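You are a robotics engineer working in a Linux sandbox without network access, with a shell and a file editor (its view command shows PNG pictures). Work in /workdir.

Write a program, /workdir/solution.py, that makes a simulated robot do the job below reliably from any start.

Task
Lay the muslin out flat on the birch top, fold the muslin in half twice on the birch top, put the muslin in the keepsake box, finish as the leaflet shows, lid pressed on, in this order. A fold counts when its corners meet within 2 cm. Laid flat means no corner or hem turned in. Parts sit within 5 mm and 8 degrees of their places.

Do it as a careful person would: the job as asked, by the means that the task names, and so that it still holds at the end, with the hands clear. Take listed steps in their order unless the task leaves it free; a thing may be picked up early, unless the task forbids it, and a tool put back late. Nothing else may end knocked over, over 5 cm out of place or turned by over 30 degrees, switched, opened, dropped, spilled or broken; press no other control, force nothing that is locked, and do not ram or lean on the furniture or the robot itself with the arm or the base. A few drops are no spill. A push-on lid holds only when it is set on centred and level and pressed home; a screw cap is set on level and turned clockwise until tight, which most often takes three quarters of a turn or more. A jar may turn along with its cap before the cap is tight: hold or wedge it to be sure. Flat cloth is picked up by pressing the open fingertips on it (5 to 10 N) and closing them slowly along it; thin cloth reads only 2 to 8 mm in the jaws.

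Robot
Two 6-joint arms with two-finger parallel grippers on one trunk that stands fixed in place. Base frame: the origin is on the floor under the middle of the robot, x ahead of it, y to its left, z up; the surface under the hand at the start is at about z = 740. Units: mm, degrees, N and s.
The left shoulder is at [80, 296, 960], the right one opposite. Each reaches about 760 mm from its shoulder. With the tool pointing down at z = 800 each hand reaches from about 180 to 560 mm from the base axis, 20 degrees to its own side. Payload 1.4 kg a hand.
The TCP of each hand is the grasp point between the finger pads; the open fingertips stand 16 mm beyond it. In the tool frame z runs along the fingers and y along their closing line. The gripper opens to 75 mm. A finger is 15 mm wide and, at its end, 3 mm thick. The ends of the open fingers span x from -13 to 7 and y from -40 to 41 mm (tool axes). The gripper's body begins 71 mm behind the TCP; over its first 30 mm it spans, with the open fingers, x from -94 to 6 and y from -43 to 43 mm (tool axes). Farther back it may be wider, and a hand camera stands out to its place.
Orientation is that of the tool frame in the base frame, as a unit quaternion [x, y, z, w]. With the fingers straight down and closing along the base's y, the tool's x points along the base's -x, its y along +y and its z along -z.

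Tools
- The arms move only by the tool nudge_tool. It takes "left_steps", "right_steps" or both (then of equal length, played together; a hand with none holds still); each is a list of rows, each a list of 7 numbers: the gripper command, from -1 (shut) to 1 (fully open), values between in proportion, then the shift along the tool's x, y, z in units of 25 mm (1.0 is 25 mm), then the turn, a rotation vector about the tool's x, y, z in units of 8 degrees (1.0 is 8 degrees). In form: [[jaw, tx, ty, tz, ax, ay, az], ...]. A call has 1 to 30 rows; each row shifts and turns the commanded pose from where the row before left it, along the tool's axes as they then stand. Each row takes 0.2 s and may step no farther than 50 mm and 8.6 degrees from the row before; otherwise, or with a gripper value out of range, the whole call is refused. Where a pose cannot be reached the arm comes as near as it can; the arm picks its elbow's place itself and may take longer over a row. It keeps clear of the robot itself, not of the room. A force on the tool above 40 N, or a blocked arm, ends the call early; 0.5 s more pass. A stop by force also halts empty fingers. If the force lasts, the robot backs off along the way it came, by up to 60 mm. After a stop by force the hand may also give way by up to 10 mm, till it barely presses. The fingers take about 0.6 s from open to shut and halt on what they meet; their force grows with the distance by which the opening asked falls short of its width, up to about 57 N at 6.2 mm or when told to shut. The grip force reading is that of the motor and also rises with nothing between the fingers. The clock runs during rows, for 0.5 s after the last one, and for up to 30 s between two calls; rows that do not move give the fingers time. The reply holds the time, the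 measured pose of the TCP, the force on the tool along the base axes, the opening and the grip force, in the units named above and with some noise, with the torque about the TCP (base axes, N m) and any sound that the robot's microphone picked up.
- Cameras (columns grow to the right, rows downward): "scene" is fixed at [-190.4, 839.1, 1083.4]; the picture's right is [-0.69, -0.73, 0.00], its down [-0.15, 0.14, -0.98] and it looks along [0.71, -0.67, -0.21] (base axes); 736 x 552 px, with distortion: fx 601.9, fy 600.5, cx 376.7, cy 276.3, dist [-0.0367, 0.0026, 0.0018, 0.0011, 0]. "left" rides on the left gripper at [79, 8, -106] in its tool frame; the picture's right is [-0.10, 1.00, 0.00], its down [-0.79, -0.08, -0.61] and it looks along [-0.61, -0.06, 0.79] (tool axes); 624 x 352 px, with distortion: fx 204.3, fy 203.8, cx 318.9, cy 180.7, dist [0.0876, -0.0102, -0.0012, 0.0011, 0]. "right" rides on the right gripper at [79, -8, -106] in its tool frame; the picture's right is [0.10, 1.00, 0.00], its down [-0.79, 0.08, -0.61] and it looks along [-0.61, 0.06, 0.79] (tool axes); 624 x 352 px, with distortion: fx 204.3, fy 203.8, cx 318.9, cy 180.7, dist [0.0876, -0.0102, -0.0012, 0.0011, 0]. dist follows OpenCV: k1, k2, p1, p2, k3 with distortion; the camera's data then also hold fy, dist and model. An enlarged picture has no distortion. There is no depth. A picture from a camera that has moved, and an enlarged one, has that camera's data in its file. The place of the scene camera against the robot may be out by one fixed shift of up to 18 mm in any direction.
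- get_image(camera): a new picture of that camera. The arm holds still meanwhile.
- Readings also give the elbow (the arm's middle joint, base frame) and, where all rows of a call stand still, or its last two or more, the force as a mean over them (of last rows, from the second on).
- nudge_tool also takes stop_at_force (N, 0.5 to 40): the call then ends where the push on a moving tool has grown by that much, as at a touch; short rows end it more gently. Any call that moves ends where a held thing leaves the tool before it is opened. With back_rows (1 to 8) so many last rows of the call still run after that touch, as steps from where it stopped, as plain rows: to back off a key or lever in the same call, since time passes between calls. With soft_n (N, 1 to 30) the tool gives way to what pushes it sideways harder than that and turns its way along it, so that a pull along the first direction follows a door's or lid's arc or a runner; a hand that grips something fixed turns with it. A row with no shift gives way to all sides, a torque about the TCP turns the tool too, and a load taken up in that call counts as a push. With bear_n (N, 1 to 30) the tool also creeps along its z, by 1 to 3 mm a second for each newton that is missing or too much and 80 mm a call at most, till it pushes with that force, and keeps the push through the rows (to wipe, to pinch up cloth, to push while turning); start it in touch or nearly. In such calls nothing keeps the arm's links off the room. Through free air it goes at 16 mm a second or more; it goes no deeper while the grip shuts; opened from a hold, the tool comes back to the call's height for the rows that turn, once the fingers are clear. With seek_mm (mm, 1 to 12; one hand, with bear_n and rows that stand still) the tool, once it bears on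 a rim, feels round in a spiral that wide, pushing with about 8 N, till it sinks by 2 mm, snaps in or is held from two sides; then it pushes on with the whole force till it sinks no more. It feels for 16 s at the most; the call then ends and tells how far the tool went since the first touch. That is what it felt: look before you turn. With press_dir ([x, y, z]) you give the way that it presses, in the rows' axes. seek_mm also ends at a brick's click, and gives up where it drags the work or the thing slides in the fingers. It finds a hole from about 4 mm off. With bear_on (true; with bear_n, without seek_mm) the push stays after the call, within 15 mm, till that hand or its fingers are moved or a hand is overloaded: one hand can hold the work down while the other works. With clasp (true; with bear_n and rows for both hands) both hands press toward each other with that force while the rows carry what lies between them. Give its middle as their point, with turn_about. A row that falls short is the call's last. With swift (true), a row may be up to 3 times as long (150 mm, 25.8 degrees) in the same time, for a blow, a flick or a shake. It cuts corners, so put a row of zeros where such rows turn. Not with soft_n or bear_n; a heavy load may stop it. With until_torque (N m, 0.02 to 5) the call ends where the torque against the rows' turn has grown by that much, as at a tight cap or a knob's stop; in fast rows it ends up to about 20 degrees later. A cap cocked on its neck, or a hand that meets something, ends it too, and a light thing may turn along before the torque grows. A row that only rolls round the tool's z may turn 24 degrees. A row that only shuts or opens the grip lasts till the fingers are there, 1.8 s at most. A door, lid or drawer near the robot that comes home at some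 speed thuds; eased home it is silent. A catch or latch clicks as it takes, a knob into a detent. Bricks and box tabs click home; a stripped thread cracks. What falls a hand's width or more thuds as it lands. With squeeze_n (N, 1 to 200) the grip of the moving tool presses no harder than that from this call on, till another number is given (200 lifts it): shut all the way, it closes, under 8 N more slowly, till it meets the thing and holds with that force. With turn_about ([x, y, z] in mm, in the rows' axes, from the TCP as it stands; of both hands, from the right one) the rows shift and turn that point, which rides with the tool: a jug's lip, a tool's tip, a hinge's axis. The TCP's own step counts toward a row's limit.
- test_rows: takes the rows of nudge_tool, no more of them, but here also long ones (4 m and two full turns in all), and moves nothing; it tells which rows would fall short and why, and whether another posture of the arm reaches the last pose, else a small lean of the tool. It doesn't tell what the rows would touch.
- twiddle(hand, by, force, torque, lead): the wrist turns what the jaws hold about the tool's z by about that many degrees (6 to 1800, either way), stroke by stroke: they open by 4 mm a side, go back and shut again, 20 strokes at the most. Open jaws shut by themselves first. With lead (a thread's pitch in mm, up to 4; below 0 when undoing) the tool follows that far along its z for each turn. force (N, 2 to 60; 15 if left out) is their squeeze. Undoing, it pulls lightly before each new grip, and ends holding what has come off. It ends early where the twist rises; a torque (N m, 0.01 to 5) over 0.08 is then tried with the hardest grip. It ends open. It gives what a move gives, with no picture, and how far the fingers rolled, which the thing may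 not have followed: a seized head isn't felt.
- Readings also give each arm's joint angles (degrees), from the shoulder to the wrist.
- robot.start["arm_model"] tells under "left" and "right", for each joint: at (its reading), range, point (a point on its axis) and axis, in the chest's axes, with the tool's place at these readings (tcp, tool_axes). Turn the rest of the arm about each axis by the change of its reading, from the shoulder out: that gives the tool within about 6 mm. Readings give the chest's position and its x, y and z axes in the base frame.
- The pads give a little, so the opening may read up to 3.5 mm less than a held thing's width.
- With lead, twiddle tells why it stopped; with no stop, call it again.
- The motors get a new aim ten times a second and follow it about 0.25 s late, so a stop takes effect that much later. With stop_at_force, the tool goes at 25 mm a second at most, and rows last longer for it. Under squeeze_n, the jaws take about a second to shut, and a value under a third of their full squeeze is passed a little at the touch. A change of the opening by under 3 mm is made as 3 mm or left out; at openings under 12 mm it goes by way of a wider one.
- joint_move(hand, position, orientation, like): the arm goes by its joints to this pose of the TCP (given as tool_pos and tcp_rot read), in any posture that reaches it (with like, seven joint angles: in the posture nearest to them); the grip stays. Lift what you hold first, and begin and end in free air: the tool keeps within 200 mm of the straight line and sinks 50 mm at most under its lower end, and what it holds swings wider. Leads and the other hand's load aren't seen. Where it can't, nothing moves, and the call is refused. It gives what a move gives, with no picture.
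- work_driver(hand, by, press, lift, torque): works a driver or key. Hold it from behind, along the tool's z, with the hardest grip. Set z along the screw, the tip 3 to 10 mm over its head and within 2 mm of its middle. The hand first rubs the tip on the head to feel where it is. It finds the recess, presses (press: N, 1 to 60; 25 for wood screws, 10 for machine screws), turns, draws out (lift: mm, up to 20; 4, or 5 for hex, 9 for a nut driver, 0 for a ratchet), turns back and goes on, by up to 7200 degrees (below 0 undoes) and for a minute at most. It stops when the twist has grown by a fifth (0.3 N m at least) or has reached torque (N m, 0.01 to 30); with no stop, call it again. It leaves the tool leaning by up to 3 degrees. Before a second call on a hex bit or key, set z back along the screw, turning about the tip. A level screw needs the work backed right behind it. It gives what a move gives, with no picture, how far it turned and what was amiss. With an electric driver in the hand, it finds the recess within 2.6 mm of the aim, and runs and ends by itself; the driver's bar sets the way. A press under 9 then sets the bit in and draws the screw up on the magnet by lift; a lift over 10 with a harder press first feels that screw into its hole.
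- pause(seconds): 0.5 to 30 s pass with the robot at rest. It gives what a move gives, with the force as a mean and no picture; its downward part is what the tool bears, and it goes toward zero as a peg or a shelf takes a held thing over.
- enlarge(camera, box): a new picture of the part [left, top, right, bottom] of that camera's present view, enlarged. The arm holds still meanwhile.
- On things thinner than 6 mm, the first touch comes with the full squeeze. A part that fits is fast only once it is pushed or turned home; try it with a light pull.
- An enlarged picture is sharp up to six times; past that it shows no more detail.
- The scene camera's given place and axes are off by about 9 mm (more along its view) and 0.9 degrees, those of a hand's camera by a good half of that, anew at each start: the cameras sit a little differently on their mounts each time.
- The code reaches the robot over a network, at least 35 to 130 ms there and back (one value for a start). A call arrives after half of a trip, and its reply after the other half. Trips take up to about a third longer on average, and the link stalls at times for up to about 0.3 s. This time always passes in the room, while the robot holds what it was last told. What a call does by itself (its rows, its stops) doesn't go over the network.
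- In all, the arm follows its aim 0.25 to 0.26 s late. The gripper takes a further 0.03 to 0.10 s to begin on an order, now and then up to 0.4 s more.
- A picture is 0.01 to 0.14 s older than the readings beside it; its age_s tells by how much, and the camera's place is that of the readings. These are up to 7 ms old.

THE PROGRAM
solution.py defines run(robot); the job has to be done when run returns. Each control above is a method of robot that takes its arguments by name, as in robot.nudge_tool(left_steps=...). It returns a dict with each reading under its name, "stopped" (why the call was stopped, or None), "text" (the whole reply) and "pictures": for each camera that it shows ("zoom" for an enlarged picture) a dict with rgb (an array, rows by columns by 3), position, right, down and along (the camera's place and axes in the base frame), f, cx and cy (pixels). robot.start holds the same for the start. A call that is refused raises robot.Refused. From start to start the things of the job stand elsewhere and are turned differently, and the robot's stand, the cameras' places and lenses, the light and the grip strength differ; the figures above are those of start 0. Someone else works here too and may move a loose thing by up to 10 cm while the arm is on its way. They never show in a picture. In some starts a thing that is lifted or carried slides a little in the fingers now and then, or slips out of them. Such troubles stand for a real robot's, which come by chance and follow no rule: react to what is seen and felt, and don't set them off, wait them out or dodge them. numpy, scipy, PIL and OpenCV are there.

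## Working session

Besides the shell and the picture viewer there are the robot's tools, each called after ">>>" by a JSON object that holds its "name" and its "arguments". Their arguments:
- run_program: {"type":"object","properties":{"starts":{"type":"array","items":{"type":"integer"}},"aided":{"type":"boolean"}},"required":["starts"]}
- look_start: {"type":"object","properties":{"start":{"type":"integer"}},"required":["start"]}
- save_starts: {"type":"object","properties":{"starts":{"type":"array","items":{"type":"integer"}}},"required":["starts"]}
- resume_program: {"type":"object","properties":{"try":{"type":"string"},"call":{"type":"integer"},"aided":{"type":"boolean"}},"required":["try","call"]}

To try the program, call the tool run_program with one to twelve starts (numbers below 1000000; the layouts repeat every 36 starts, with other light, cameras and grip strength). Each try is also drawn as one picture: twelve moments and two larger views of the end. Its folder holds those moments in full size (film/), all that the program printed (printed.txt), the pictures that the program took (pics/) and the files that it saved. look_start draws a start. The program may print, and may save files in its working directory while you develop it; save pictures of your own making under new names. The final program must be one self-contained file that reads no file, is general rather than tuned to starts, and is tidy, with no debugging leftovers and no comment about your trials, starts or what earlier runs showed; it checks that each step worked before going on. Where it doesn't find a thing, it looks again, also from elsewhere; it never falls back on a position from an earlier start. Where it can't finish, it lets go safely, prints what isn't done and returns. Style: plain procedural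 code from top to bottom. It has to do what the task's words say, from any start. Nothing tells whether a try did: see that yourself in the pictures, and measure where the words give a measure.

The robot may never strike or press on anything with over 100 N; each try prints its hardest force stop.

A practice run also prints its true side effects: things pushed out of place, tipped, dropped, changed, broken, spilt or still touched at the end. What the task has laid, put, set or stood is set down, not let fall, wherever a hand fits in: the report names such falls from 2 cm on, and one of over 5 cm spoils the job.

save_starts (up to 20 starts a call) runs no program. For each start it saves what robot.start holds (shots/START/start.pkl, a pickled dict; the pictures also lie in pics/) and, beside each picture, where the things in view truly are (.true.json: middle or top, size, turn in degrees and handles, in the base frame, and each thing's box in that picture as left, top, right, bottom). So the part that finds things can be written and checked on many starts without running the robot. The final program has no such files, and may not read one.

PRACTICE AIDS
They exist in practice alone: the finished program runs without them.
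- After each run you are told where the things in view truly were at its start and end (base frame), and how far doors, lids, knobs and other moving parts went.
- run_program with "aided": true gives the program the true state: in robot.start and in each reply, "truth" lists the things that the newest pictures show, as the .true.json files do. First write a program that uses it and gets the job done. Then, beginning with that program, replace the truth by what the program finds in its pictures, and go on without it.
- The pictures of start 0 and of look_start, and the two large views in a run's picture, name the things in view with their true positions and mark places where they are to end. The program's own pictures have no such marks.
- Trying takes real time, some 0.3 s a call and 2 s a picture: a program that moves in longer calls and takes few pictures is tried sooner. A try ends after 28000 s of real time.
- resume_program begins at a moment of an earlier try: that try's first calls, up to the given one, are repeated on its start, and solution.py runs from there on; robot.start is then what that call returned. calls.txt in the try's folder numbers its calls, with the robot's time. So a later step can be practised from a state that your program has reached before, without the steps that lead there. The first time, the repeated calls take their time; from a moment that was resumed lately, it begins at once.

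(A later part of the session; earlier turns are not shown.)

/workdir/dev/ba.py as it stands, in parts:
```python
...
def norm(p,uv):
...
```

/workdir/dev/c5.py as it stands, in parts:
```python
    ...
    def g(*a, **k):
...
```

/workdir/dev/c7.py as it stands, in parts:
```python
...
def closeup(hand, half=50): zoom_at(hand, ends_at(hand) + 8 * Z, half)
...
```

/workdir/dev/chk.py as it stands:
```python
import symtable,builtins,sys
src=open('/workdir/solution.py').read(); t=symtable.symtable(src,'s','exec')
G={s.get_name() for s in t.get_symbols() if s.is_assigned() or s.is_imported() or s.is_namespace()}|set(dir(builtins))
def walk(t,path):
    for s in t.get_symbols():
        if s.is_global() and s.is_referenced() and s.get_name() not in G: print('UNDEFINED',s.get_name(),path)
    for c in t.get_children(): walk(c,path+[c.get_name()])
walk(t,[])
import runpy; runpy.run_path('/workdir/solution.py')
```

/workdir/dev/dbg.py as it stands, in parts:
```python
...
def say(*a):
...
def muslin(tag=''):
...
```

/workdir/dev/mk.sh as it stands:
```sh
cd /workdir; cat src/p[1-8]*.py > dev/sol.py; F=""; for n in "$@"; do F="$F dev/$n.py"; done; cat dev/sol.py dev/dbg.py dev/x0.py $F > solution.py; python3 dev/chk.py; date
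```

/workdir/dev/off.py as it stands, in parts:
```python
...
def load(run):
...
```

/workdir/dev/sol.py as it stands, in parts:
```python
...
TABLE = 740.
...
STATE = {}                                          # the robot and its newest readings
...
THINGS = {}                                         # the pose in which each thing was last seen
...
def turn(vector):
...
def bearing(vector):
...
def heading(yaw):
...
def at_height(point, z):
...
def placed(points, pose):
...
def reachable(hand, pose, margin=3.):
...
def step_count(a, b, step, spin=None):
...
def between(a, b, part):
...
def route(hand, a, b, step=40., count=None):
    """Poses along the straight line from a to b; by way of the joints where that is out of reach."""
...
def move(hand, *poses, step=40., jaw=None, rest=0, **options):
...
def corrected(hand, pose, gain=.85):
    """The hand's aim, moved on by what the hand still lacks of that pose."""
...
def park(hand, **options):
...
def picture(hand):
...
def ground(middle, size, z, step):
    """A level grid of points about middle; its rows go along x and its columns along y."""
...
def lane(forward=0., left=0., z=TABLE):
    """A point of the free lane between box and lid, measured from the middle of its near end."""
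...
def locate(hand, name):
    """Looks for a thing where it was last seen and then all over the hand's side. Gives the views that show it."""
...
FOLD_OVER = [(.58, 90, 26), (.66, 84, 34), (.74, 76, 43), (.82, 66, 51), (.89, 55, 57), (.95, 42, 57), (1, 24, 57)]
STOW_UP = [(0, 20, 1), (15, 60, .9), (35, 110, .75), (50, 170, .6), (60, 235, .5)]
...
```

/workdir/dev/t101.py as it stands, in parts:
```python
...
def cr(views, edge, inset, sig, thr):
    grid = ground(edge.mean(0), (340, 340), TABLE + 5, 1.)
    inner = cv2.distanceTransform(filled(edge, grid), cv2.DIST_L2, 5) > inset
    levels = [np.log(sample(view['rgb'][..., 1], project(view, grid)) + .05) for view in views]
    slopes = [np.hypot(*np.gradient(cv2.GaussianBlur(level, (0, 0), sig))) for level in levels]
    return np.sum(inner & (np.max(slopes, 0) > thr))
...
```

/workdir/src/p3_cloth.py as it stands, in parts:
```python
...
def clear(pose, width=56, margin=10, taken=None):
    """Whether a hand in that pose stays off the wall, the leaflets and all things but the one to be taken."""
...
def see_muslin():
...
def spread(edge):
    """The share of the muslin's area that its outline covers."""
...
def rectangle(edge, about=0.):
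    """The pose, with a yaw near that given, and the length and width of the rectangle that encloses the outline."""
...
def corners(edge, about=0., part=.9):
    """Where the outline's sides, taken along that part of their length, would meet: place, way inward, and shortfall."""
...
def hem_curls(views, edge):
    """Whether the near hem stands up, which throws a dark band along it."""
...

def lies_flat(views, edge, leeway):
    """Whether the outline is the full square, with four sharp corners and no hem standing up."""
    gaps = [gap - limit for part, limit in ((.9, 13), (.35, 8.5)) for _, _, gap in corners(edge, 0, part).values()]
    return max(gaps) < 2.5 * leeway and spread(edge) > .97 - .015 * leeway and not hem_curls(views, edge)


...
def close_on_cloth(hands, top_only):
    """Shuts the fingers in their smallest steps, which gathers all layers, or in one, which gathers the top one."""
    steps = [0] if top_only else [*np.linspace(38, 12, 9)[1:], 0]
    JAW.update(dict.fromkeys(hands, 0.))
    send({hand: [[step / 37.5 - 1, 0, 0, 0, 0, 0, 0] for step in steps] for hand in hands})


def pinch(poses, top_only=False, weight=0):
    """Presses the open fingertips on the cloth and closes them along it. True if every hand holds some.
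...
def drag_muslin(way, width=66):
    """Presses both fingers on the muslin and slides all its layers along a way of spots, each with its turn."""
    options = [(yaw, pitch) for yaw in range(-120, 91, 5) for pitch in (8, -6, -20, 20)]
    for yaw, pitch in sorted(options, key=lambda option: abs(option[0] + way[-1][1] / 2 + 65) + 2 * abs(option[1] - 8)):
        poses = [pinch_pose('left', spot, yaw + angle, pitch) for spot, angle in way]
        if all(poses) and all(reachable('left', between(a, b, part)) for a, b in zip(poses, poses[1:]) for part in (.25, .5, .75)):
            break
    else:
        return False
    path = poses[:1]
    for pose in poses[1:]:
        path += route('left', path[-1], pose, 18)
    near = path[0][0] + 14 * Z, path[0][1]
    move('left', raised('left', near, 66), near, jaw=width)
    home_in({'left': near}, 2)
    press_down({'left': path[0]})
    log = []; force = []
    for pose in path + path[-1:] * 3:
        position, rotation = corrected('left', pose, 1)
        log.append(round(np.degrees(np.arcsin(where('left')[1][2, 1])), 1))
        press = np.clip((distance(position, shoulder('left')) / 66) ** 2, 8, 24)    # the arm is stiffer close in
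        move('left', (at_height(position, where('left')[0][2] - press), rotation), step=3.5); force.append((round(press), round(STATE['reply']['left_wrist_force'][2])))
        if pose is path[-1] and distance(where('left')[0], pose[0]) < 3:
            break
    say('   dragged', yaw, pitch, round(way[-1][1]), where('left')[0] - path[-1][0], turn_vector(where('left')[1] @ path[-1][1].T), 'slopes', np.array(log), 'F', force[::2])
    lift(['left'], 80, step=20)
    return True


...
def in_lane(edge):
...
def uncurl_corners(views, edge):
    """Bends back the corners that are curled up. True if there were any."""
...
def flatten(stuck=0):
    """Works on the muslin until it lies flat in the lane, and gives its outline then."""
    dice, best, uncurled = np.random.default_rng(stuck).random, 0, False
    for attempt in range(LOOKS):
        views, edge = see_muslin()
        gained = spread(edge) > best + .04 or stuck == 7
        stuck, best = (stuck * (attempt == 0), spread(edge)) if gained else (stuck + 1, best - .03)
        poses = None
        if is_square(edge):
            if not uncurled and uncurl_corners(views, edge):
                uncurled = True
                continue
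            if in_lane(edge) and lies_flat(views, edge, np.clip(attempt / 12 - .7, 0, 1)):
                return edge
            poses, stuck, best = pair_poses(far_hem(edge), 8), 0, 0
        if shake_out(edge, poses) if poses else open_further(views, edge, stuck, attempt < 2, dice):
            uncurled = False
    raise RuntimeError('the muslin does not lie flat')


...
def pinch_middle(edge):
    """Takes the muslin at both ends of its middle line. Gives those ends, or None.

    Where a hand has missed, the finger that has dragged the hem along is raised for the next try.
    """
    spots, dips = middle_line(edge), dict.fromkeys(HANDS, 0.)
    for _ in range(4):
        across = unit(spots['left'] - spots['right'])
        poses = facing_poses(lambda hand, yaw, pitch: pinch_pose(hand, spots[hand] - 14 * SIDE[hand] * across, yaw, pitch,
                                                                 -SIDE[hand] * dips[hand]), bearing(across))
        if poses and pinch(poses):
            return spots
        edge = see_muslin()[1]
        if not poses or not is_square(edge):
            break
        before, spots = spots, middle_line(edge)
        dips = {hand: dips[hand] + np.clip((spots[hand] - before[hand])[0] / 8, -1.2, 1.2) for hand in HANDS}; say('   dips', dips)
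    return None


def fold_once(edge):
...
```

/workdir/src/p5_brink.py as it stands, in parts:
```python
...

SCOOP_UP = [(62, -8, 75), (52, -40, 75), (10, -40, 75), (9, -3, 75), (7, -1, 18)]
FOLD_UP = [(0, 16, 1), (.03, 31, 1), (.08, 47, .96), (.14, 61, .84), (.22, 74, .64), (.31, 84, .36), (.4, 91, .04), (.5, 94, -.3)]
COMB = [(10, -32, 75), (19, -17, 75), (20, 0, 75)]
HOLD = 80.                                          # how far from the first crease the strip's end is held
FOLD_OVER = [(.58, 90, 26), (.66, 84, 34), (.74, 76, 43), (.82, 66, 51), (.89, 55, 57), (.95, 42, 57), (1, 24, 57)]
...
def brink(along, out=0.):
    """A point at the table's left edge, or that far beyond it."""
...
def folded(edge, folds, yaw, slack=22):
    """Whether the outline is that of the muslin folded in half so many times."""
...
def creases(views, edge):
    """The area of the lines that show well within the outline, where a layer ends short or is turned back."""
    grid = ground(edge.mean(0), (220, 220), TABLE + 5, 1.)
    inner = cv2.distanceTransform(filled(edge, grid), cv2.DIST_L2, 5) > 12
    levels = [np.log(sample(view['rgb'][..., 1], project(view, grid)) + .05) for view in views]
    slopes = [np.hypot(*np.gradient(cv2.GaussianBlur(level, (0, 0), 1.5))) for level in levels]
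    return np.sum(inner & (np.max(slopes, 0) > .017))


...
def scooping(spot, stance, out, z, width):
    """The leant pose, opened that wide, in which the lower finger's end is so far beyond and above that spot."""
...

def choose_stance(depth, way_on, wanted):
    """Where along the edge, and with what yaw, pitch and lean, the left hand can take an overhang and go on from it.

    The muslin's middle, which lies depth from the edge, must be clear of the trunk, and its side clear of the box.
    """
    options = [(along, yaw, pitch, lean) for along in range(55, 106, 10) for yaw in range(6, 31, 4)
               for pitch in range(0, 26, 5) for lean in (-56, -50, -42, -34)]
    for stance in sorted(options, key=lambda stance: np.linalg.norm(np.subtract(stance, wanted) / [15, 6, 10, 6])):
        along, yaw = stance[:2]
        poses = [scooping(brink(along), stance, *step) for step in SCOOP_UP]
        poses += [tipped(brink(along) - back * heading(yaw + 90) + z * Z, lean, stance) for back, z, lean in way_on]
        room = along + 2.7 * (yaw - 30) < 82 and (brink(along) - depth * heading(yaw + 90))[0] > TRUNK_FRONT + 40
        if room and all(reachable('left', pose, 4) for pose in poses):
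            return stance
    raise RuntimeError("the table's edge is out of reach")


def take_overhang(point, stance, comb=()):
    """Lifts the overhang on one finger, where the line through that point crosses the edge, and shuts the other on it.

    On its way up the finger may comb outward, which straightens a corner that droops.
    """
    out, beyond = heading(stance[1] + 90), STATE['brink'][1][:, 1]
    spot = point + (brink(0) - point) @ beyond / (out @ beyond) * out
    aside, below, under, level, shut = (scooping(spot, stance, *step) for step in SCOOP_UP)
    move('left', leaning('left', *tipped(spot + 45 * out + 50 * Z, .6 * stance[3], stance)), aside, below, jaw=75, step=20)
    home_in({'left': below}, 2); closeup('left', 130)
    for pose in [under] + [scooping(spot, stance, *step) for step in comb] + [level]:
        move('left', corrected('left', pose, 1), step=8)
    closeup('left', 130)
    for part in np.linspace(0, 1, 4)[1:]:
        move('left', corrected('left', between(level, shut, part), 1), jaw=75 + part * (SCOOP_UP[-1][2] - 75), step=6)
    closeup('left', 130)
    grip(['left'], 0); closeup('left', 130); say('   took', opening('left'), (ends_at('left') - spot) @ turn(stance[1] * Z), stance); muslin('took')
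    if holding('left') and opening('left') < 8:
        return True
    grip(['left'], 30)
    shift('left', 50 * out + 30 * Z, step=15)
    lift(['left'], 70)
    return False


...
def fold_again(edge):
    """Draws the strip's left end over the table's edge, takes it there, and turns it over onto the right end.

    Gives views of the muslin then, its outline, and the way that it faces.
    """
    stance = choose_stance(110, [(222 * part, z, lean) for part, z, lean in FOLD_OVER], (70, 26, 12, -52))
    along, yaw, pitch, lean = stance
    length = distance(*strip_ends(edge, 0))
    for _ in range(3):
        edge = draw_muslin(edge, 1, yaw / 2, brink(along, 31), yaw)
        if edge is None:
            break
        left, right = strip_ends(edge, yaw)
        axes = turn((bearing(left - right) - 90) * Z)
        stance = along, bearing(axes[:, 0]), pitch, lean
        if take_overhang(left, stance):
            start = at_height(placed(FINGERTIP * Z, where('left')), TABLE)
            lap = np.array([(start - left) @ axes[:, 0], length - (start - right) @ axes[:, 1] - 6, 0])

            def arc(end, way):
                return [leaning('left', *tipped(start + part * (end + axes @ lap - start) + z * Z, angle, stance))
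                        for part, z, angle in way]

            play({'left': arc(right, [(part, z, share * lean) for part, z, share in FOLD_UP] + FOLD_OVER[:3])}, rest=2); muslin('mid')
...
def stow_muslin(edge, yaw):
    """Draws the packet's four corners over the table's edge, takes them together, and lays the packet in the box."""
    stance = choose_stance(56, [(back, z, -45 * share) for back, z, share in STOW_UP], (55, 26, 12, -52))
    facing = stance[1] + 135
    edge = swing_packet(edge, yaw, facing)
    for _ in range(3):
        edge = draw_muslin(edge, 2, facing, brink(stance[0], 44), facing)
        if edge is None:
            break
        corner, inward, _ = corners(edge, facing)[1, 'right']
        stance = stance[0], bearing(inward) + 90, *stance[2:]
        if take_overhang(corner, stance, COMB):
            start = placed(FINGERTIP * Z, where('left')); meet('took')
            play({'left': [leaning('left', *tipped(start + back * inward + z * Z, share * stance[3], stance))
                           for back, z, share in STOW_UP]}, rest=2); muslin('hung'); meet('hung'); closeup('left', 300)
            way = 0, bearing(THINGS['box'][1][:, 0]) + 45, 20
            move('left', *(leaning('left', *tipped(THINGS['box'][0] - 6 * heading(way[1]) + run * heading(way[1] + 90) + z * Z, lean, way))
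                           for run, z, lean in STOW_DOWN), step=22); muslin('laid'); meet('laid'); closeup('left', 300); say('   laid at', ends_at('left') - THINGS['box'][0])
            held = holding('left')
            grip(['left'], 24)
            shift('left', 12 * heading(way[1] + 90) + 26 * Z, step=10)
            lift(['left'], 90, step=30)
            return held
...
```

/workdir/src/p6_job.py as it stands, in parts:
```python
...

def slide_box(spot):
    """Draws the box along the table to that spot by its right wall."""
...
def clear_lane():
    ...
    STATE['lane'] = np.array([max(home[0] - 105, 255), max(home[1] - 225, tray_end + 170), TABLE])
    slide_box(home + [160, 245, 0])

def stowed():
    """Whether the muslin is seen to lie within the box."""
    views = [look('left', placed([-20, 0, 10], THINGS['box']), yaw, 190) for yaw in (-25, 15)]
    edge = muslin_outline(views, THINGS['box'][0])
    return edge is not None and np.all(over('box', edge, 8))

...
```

```bash
cd /workdir/dev; cat t97.py; grep -h UNCURL ../runs/12[567]_start*/out.txt | awk '$8>0.5' | head -0; grep -h UNCURL ../runs/12[567]_start*/out.txt | sed 's/.*UNCURL//' | awk '$4>0.5 {print $NF, $4, $7, $(NF-2), $1}' | sort -n | awk '{printf "%s/%s/%s/%s  ", $1,$2,$3,$4} NR%8==0 {print ""}'
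```

```text
import re,glob,numpy as np,sys
rows=[]
for run in sys.argv[1].split(','):
  for r in sorted(glob.glob(f'../runs/{run}_start*')):
    L=open(r+'/out.txt').read().split('\n'); S=None; U=[]
    for l in L:
        if 'UNCURL' in l: t=l.split('UNCURL')[1].split(); U.append((t[0][0],t[1],float(t[3])))
        if '  pinch ' in l: U=[]; S=None
        if 'STATE' in l:
            N={m[0]:(k,tuple(int(x) for x in m[1:])) for k,m in enumerate(re.findall(r'(\d):(-?\d+),(-?\d+),(-?\d+)\((-?\d+)\)',l))}
            for h,i,w in U:
                if S and i in S and i in N: rows.append(('near' if S[i][0]<2 else 'far',w>.5,S[i][1],N[i][1],r[8:11]+'.'+r.split('start')[1],h,i))
            S=N; U=[]
for r in sorted(rows,key=lambda r:(r[0],r[1],r[2][2])): print(r[0],'held' if r[1] else 'miss',r[2],'->',r[3],*r[4:])
-4/1.7/5.3/-7  -3/1.4/2.8/2  -3/1.4/3.0/2  -3/1.4/3.1/0  -3/1.4/3.3/2  -3/1.7/3.9/1  -3/2.0/3.4/3  -2/1.1/1.6/-1  
-2/1.4/2.1/1  -2/1.4/2.6/1  -2/1.4/2.8/2  -2/1.5/2.5/0  -2/1.6/2.7/0  -2/2.1/2.5/1  -1/1.1/0.9/-1  -1/1.3/3.1/2  
-1/1.4/0.6/0  -1/1.4/1.7/1  -1/1.5/2.1/-8  -1/1.7/3.2/-8  -1/1.8/1.5/3  -0/1.2/2.4/1  -0/1.4/0.0/-2  -0/1.5/1.3/-0  
0/1.2/3.6/1  0/1.6/0.6/-0  0/1.6/0.9/-0  1/1.0/0.2/-11  1/1.0/1.9/-0  1/1.0/2.7/-1  1/1.3/-0.8/1  1/1.5/3.8/9  
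1/1.8/-0.3/1  2/0.9/1.1/1  2/1.1/1.3/2  2/1.5/-0.6/14  3/0.8/2.4/-0  3/1.3/2.9/-1  3/1.8/0.5/-2  4/0.6/1.2/-2  
4/0.6/1.5/0  4/1.2/3.4/-1  4/1.5/1.6/1  5/0.9/1.7/-0  5/1.0/2.6/1  5/1.2/1.0/1  5/1.3/2.8/-0  5/1.4/3.4/1  
6/1.0/2.3/14  6/1.7/4.2/-1  7/1.8/1.6/24  8/0.9/1.4/1  8/1.0/3.2/1  8/1.2/2.7/-0  8/1.4/2.3/-1  8/1.7/0.7/-0  
8/1.7/1.5/-2  8/1.7/2.2/-2  9/1.1/1.4/-1  9/1.2/2.8/-1  9/1.3/2.9/-0  10/0.8/0.0/-2  10/1.2/1.1/0  10/1.5/1.7/1  
10/1.5/4.8/1  10/1.6/2.4/-2  11/1.3/3.3/1  11/1.4/1.2/-1  11/1.4/2.2/-1  12/0.8/1.5/-2  12/1.2/2.3/-1  12/1.5/2.4/1  
12/1.5/4.5/-1  12/1.8/1.4/2  13/1.4/2.2/-0  13/1.5/1.7/0  14/1.3/1.7/-1  15/1.3/0.6/-1  15/1.5/0.8/-1  15/1.6/0.3/-1  
16/1.5/3.4/-2  16/1.8/4.0/-2  16/2.0/3.2/-13  18/1.7/1.6/-3  19/1.5/1.5/-1  21/1.4/0.9/-1  22/1.7/1.7/-2  29/1.5/0.9/2  
```

```bash
cd /workdir; cp -r src dev/src_127; python3 - <<'E'
import re
def sub(f,a,b,n=1):
    s=open(f).read(); assert s.count(a)>=1,(f,a); open(f,'w').write(s.replace(a,b) if n==0 else s.replace(a,b,n))
P3,P5,P6='src/p3_cloth.py','src/p5_brink.py','src/p6_job.py'
sub(P3,'''def lies_flat(views, edge, leeway):
    """Whether the outline is the full square, with four sharp corners and no hem standing up."""
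    gaps = [gap - limit for part, limit in ((.9, 13), (.35, 8.5)) for _, _, gap in corners(edge, 0, part).values()]
    return max(gaps) < 2.5 * leeway and spread(edge) > .97 - .015 * leeway and not hem_curls(views, edge)
''','''def flaw(views, edge):
    """By about how much the muslin falls short of the full square, with four sharp corners and no hem standing up."""
    gaps = [gap - limit for part, limit in ((.9, 13), (.35, 10.5)) for _, _, gap in corners(edge, 0, part).values()]
    return max(*gaps, 170 * (.97 - spread(edge)), 5 * hem_curls(views, edge))
''')
sub(P3,'''    dice, best, uncurled = np.random.default_rng(stuck).random, 0, False
''','''    dice, best, uncurled, spare = np.random.default_rng(stuck).random, 0, False, 0
''')
sub(P3,'''            if not uncurled and uncurl_corners(views, edge):
                uncurled = True
                continue
            if in_lane(edge) and lies_flat(views, edge, np.clip(attempt / 12 - .7, 0, 1)):
                return edge
''','''            flat = flaw(views, edge) <= np.clip(attempt / 3.5 - 1.7, 0, 6) + spare; say('   flaw', flaw(views, edge), spare, flat)
            spare = max(spare, 3 * flat)
            if not uncurled and uncurl_corners(views, edge):
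                uncurled = True
                continue
            if flat and in_lane(edge):
                return edge
''')
sub(P3,'''        if all(poses) and all(reachable('left', between(a, b, part)) for a, b in zip(poses, poses[1:]) for part in (.25, .5, .75)):
            break
    else:
        return False
    path = poses[:1]
    for pose in poses[1:]:
        path += route('left', path[-1], pose, 18)
''','''        if all(poses):
            counts = [step_count(a, b, 18) for a, b in zip(poses, poses[1:])]
            path = poses[:1] + [between(a, b, (i + 1) / count) for a, b, count in zip(poses, poses[1:], counts) for i in range(count)]
            if all(reachable('left', pose) and clear(pose, width) for pose in path):
                break
    else:
        return False
''')
sub(P3,'''        if poses and pinch(poses):
            return spots''','''        if poses and pinch(poses):
            picture('left'); picture('right'); muslin('pinched')
            return spots''')
sub(P5,'''SCOOP_UP = [(62, -8, 75), (52, -40, 75), (10, -40, 75), (9, -3, 75), (7, -1, 18)]
''','''SCOOP_END = [(62, -8, 75), (52, -40, 75), (10, -40, 75), (9, -3, 75), (7, -1, 18)]
SCOOP_CORNER = [(66, -8, 75), (56, -43, 75), (7, -43, 75), (9, -33, 75), (17, -18, 75), (19, -2, 75), (18, 0, 18)]
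''')
sub(P5,'COMB = [(10, -32, 75), (19, -17, 75), (20, 0, 75)]\n','')
sub(P5,"grid = ground(edge.mean(0), (220, 220), TABLE + 5, 1.)","grid = ground(edge.mean(0), (340, 340), TABLE + 5, 1.)")
sub(P5,"def choose_stance(depth, way_on, wanted):","def choose_stance(depth, steps, way_on, wanted):")
sub(P5,"for step in SCOOP_UP]\n        poses +=","for step in steps]\n        poses +=")
sub(P5,'''def take_overhang(point, stance, comb=()):
    """Lifts the overhang on one finger, where the line through that point crosses the edge, and shuts the other on it.

    On its way up the finger may comb outward, which straightens a corner that droops.
    """''','''def take_overhang(point, stance, steps):
    """Lifts the overhang on one finger, where the line through that point crosses the edge, and shuts the other on it."""''')
sub(P5,"aside, below, under, level, shut = (scooping(spot, stance, *step) for step in SCOOP_UP)","aside, below, *rise, shut = (scooping(spot, stance, *step) for step in steps)")
sub(P5,'''    for pose in [under] + [scooping(spot, stance, *step) for step in comb] + [level]:
        move('left', corrected('left', pose, 1), step=8)
''','''    for pose in rise:
        move('left', corrected('left', pose, 1), step=8); len(rise) > 2 and pose is not rise[-1] and closeup('left', 130)
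''')
sub(P5,"between(level, shut, part), 1), jaw=75 + part * (SCOOP_UP[-1][2] - 75)","between(rise[-1], shut, part), 1), jaw=75 + part * (steps[-1][2] - 75)")
sub(P5,"choose_stance(110, [","choose_stance(110, SCOOP_END, [")
sub(P5,"if take_overhang(left, stance):","if take_overhang(left, stance, SCOOP_END):")
sub(P5,"choose_stance(56, [","choose_stance(56, SCOOP_CORNER, [")
sub(P5,"brink(stance[0], 44)","brink(stance[0], 48)")
sub(P5,"take_overhang(corner, stance, COMB)","take_overhang(corner, stance, SCOOP_CORNER)")
sub(P6,"    slide_box(home + [160, 245, 0])","    slide_box(home + PARKED)")
sub(P6,"def slide_box(spot):","PARKED = np.array([160, 245, 0])                    # where the box stands meanwhile, from its own place\n\n\ndef slide_box(spot):")
sub(P6,'''    """Whether the muslin is seen to lie within the box."""
''','''    """Whether the muslin is seen to lie within the box."""
    if not locate('left', 'box'):
        raise RuntimeError('the box was not found')
''')
sub(P6,'''        edge = see_muslin()[1]
        if not folded(edge, 1, 0, 14):
            continue
        park('right')
        views, edge, yaw = fold_again(edge)
        if folded(edge, 2, yaw) and creases(views, edge) < 550 + 200 * attempt and stow_muslin(edge, yaw) and stowed():
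            return
''','''        views, edge = see_muslin(); say('   strip', rectangle(edge)[1], creases(views, edge))
        if not (folded(edge, 1, 0, 14) and rectangle(edge)[1][0] < 144 and creases(views, edge) < 170 + 40 * attempt):
            continue
        park('right')
        slide_box(STATE['home'][0] + PARKED)
        views, edge, yaw = fold_again(edge)
        if folded(edge, 2, yaw) and creases(views, edge) < 550 + 200 * attempt:
            slide_box(STATE['home'][0] + PARKED)
            if stow_muslin(edge, yaw) and stowed():
                return
''')
E
bash dev/mk.sh x1 x3 c5 c6 c7 e69; grep -E "dragged|off |took|MARK (flat|twice)" runs/127_start34/out.txt | cut -c1-260; grep -E "dragged" runs/127_start33/out.txt | cut -c1-160
```

```text
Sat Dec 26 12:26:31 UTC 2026
[275 t341] MARK flat
[294 t373]    off [  -3.8 -368.5   26. ] [138. 279.]
[326 t425]    dragged 45 -20 26 [-0.3 -0.5  3.5] [ 0.1  0.1 -0.1] slopes [-0.1 -0.1 -0.5 -0.9  0.   0.2  0.1 -0.2 -0.1 -0.2 -0.3 -0.3  0.1  0.2  0.2  0.2  0.2  0.3  0.1  0.1  0.2  0.2  0.2 -0.   0.1] F [(24, 11), (24, 9), (24, 9), (24, 9), (22, 9), (20, 9), (1
[331 t434]    off [ 4.1 -4.7  5.3] [137.9 278.1]
[347 t448]    took 2.0 [-1.2 -1.7 10.7] (75, np.float64(21.230156320738786), 10, -50)
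[347 t448] took muslin (247,561,12) (340,310,6) (343,311,5) (243,561,9) 0.5 761.0 {}
[364 t467] MARK twice
[410 t530]    dragged -110 8 130 [7.1 1.9 2.2] [-0.5  0.3 -6.1] slopes [-0.1 -0.3 -2.4 -0.   0.8  1.1  0.7  0.6 -0.2  0.1  0.3  0.5  1.   2.   1.5  0.9  0.8  0.4 -0.1 -0.2 -0.7 -0.4 -0.3 -0.1 -0.4 -0.2 -0.3 -0.4 -0.5 -0.4 -0.5 -0.3 -0.4 -0.7 -0.7 -0.4 -0.4 -0.
[415 t539]    off [ -28.4 -187.7    2.6] [142.6 138.6]
[441 t577]    dragged -55 -20 3 [3.  8.  4.7] [ 1.6 -1.6  0.1] slopes [ 0.1 -0.3 -0.1 -0.3 -0.2 -0.7 -1.4 -0.4  0.  -0.  -0.1 -0.2 -0.2 -0.3 -0.2  0.7  1.8] F [(10, 7), (8, 6), (8, 6), (8, 7), (8, 11), (8, 12), (8, 12), (8, 11), (8, 11)]
[446 t584]    off [-6.7 -2.1  1. ] [146.2 147.8]
[468 t604]    took 2.9 [-0.1 -2.6 10.9] (105, np.float64(17.04236221313478), 15, -50)
[468 t604] took muslin (199,557,34) (205,540,21) (197,536,20) (195,555,36) 0.25 776.0 {}
[468 t604] MEET took [22. 25.  5.  9. 23. 25.]
[456 t617]    dragged -75 -20 25 [-0.3 -1.2  2.7] [-0.   0.1 -0.2] slopes [-0.1 -0.2  0.9 -0.3 -0.1 -0.1 -0.3 -0.2 -0.  -0.3 -0.1 -0.2 -0.2 -0.  -0.1 -0.2  0.1 
[472 t637]    dragged -65 -20 9 [-0.3 -1.5  2.7] [-0.4  0.1  0.3] slopes [-0.2 -0.2 -0.2 -0.3] F [(10, 3), (10, 8)]
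[557 t741]    dragged -100 8 136 [13.3  5.9  3. ] [ 1.4 -2.4 -0.1] slopes [ 0.1  0.  -2.  -0.6  0.2  0.8  0.6  0.3  0.2  0.1  0.2 -0.1  0.6  1.6  1.3  0.9  0.5 
[583 t781]    dragged -65 -20 11 [ 0.5 -0.1  2.9] [ 0.4  0.4 -0.4] slopes [-0.1  0.3  1.9 -0.5 -0.4 -0.7 -0.7 -0.6 -0.5 -0.3 -0.3 -0.2 -0.1 -0.2] F [(12, 6), (8
[599 t799]    dragged -30 -6 5 [-2.4 -1.5  2.9] [-0.1  0.3  0. ] slopes [ 0.   0.2 -0.  -0.3] F [(12, 15), (13, 16)]
```

```bash
cd /workdir/dev; cat > t103.py <<'E'
from off import *
import sol, time
class Go(Exception): pass
def mv(hand,*p,**k): raise Go(p[-1])
sol.move=mv; sol.say=lambda *a:None
def rect(mid,yaw,size):
    L=np.array([[-1,-1],[1,-1],[1,1],[-1,1],[-1,-1]])*np.array(size)/2
    P=np.vstack([np.linspace(a,b,int(np.linalg.norm(a-b)/2),endpoint=False) for a,b in zip(L,L[1:])])
    return placed(np.c_[P,0*P[:,0]],(at_height(mid,740),turn(yaw*Z)))
def tryit(f,*a):
    try: r=f(*a); return 'NONE' if r is None else 'ok'
    except Go as g:
        R=g.args[0][1]; return '%d/%d'%(round(bearing(R[:,1])-90),round(np.degrees(np.arccos(-R[2,2]))))
rng=np.random.default_rng(0)
for s in (34,33,30,24,9):
    L=pickle.load(open(f'../runs/127_start{s}/log.pkl','rb')); d=pickle.loads(L['marks']['flat']); del L
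    for k in ('AIM','JAW','ERROR','THINGS','STATE'): getattr(sol,k).update(d[k])
    st=choose_stance(110, SCOOP_END,[(222 * part, z, lean) for part, z, lean in FOLD_OVER], (70, 26, 12, -52))
    s2=choose_stance(56, SCOOP_CORNER, [(back, z, -45 * share) for back, z, share in STOW_UP], (55, 26, 12, -52))
    print(s,'home',STATE['home'][0],'box',THINGS['box'][0],'lane',lane(),st,s2,'brink',brink(st[0]),brink(s2[0]))
    t=time.time()
    print(' strip',[tryit(draw_muslin,rect(lane(105+dx,dy),0,(138,279)),1,0,brink(st[0],31),st[1]) for dx in (-15,15) for dy in (-25,0,25)],round(time.time()-t,1))
    mid=brink(st[0],31)-208*heading(st[1]+90)
    print(' swing',mid,[tryit(swing_packet,rect(mid+[dx,dy,0],st[1],(140,140)),st[1],s2[1]+135) for dx in (-12,12) for dy in (-8,8)],round(time.time()-t,1))
    for aside in (60,100):
        m2=mid+60*heading(st[1]-45)-aside*Y+48*heading(s2[1]+90)
        print(' packet',m2,[tryit(draw_muslin,rect(m2+[dx,dy,0],s2[1]+135,(142,142)),2,s2[1]+135,brink(s2[0],48),s2[1]+135) for dx in (-20,20) for dy in (-15,15)],round(time.time()-t,1))
E
python3 t103.py
```

```text
34 home [272.3 315.5 739.9] box [434.1 558.7 740.3] lane [255.   90.5 740. ] (75, 26, 10, -50) (105, 18, 15, -50) brink [190.1 521.7 739.9] [215.7 537.3 739.9]
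 strip ['-80/20', '-80/20', '-80/20', '-80/20', '-80/20', '-80/20'] 0.6
 swing [265.1 361.2 739.9] ['-105/8', '-120/20', '-105/8', '-120/20'] 0.9
 packet [307.  327.3 739.9] ['-50/20', '-50/20', '-50/20', '-50/20'] 1.0
 packet [307.  287.3 739.9] ['-50/20', '-50/20', '-50/20', '-50/20'] 1.2
33 home [275.1 316.8 739.9] box [436.5 558.6 739.9] lane [255.  111.1 740. ] (65, 26, 10, -50) (95, 22, 10, -50) brink [183.8 518.8 739.9] [209.6 534.1 739.9]
 strip ['-80/20', '-80/20', '-80/20', '-80/20', '-80/20', '-80/20'] 1.1
 swing [259.2 358.5 739.9] ['-90/8', '-110/6', '-110/8', '-105/8'] 1.2
 packet [298.  323.5 739.9] ['-55/20', '-55/20', '-55/20', '-55/20'] 1.4
 packet [298.  283.5 739.9] ['-55/20', '-55/20', '-55/20', '-55/20'] 1.5
30 home [324.9 316.3 740. ] box [486.6 559.6 740. ] lane [255.   91.3 740. ] (65, 26, 10, -50) (55, 26, 10, -50) brink [233.  519.3 740. ] [224.4 514.2 740. ]
 strip ['-80/8', '-80/8', '-80/8', '-80/8', '-80/8', '-80/8'] 0.0
 swing [308.2 359.  740. ] ['-105/8', '-100/8', '-110/8', '-65/20'] 0.2
 packet [343.9 322.6 740. ] ['-65/8', '-65/8', '-65/8', '-65/8'] 0.2
 packet [343.9 282.6 740. ] ['-65/8', '-65/8', '-65/8', '-65/8'] 0.3
24 home [374.3 216.3 740. ] box [536.2 462.9 740. ] lane [269.3  -8.7 740. ] (105, 14, 15, -50) (85, 18, 0, -56) brink [317.7 438.2 740. ] [300.6 427.9 740. ]
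 strip ['-70/8', '-70/8', '-70/8', '-70/8', '-70/8', '-70/8'] 0.0
 swing [352.1 263.  740. ] ['-120/8', '-120/8', '-120/8', '-120/8'] 0.1
 packet [388.7 217.7 740. ] ['-65/8', '-65/8', '-65/8', '-65/8'] 0.1
 packet [388.7 177.7 740. ] ['-65/8', '-65/8', '-65/8', '-65/8'] 0.1
9 home [376.6 315.9 739.9] box [538.5 557.9 739.7] lane [271.6  90.9 740. ] (65, 26, 15, -50) (55, 26, 10, -50) brink [285.7 517.3 739.9] [277.1 512.2 739.9]
 strip ['-80/8', '-80/8', '-80/8', '-80/8', '-80/8', '-80/8'] 0.0
 swing [360.9 357.  739.9] ['-105/8', '-100/8', '-105/8', '-110/6'] 0.1
 packet [396.6 320.6 739.9] ['-65/8', '-65/8', '-65/8', '-65/8'] 0.1
 packet [396.6 280.6 739.9] ['-65/8', '-65/8', '-65/8', '-65/8'] 0.2
```

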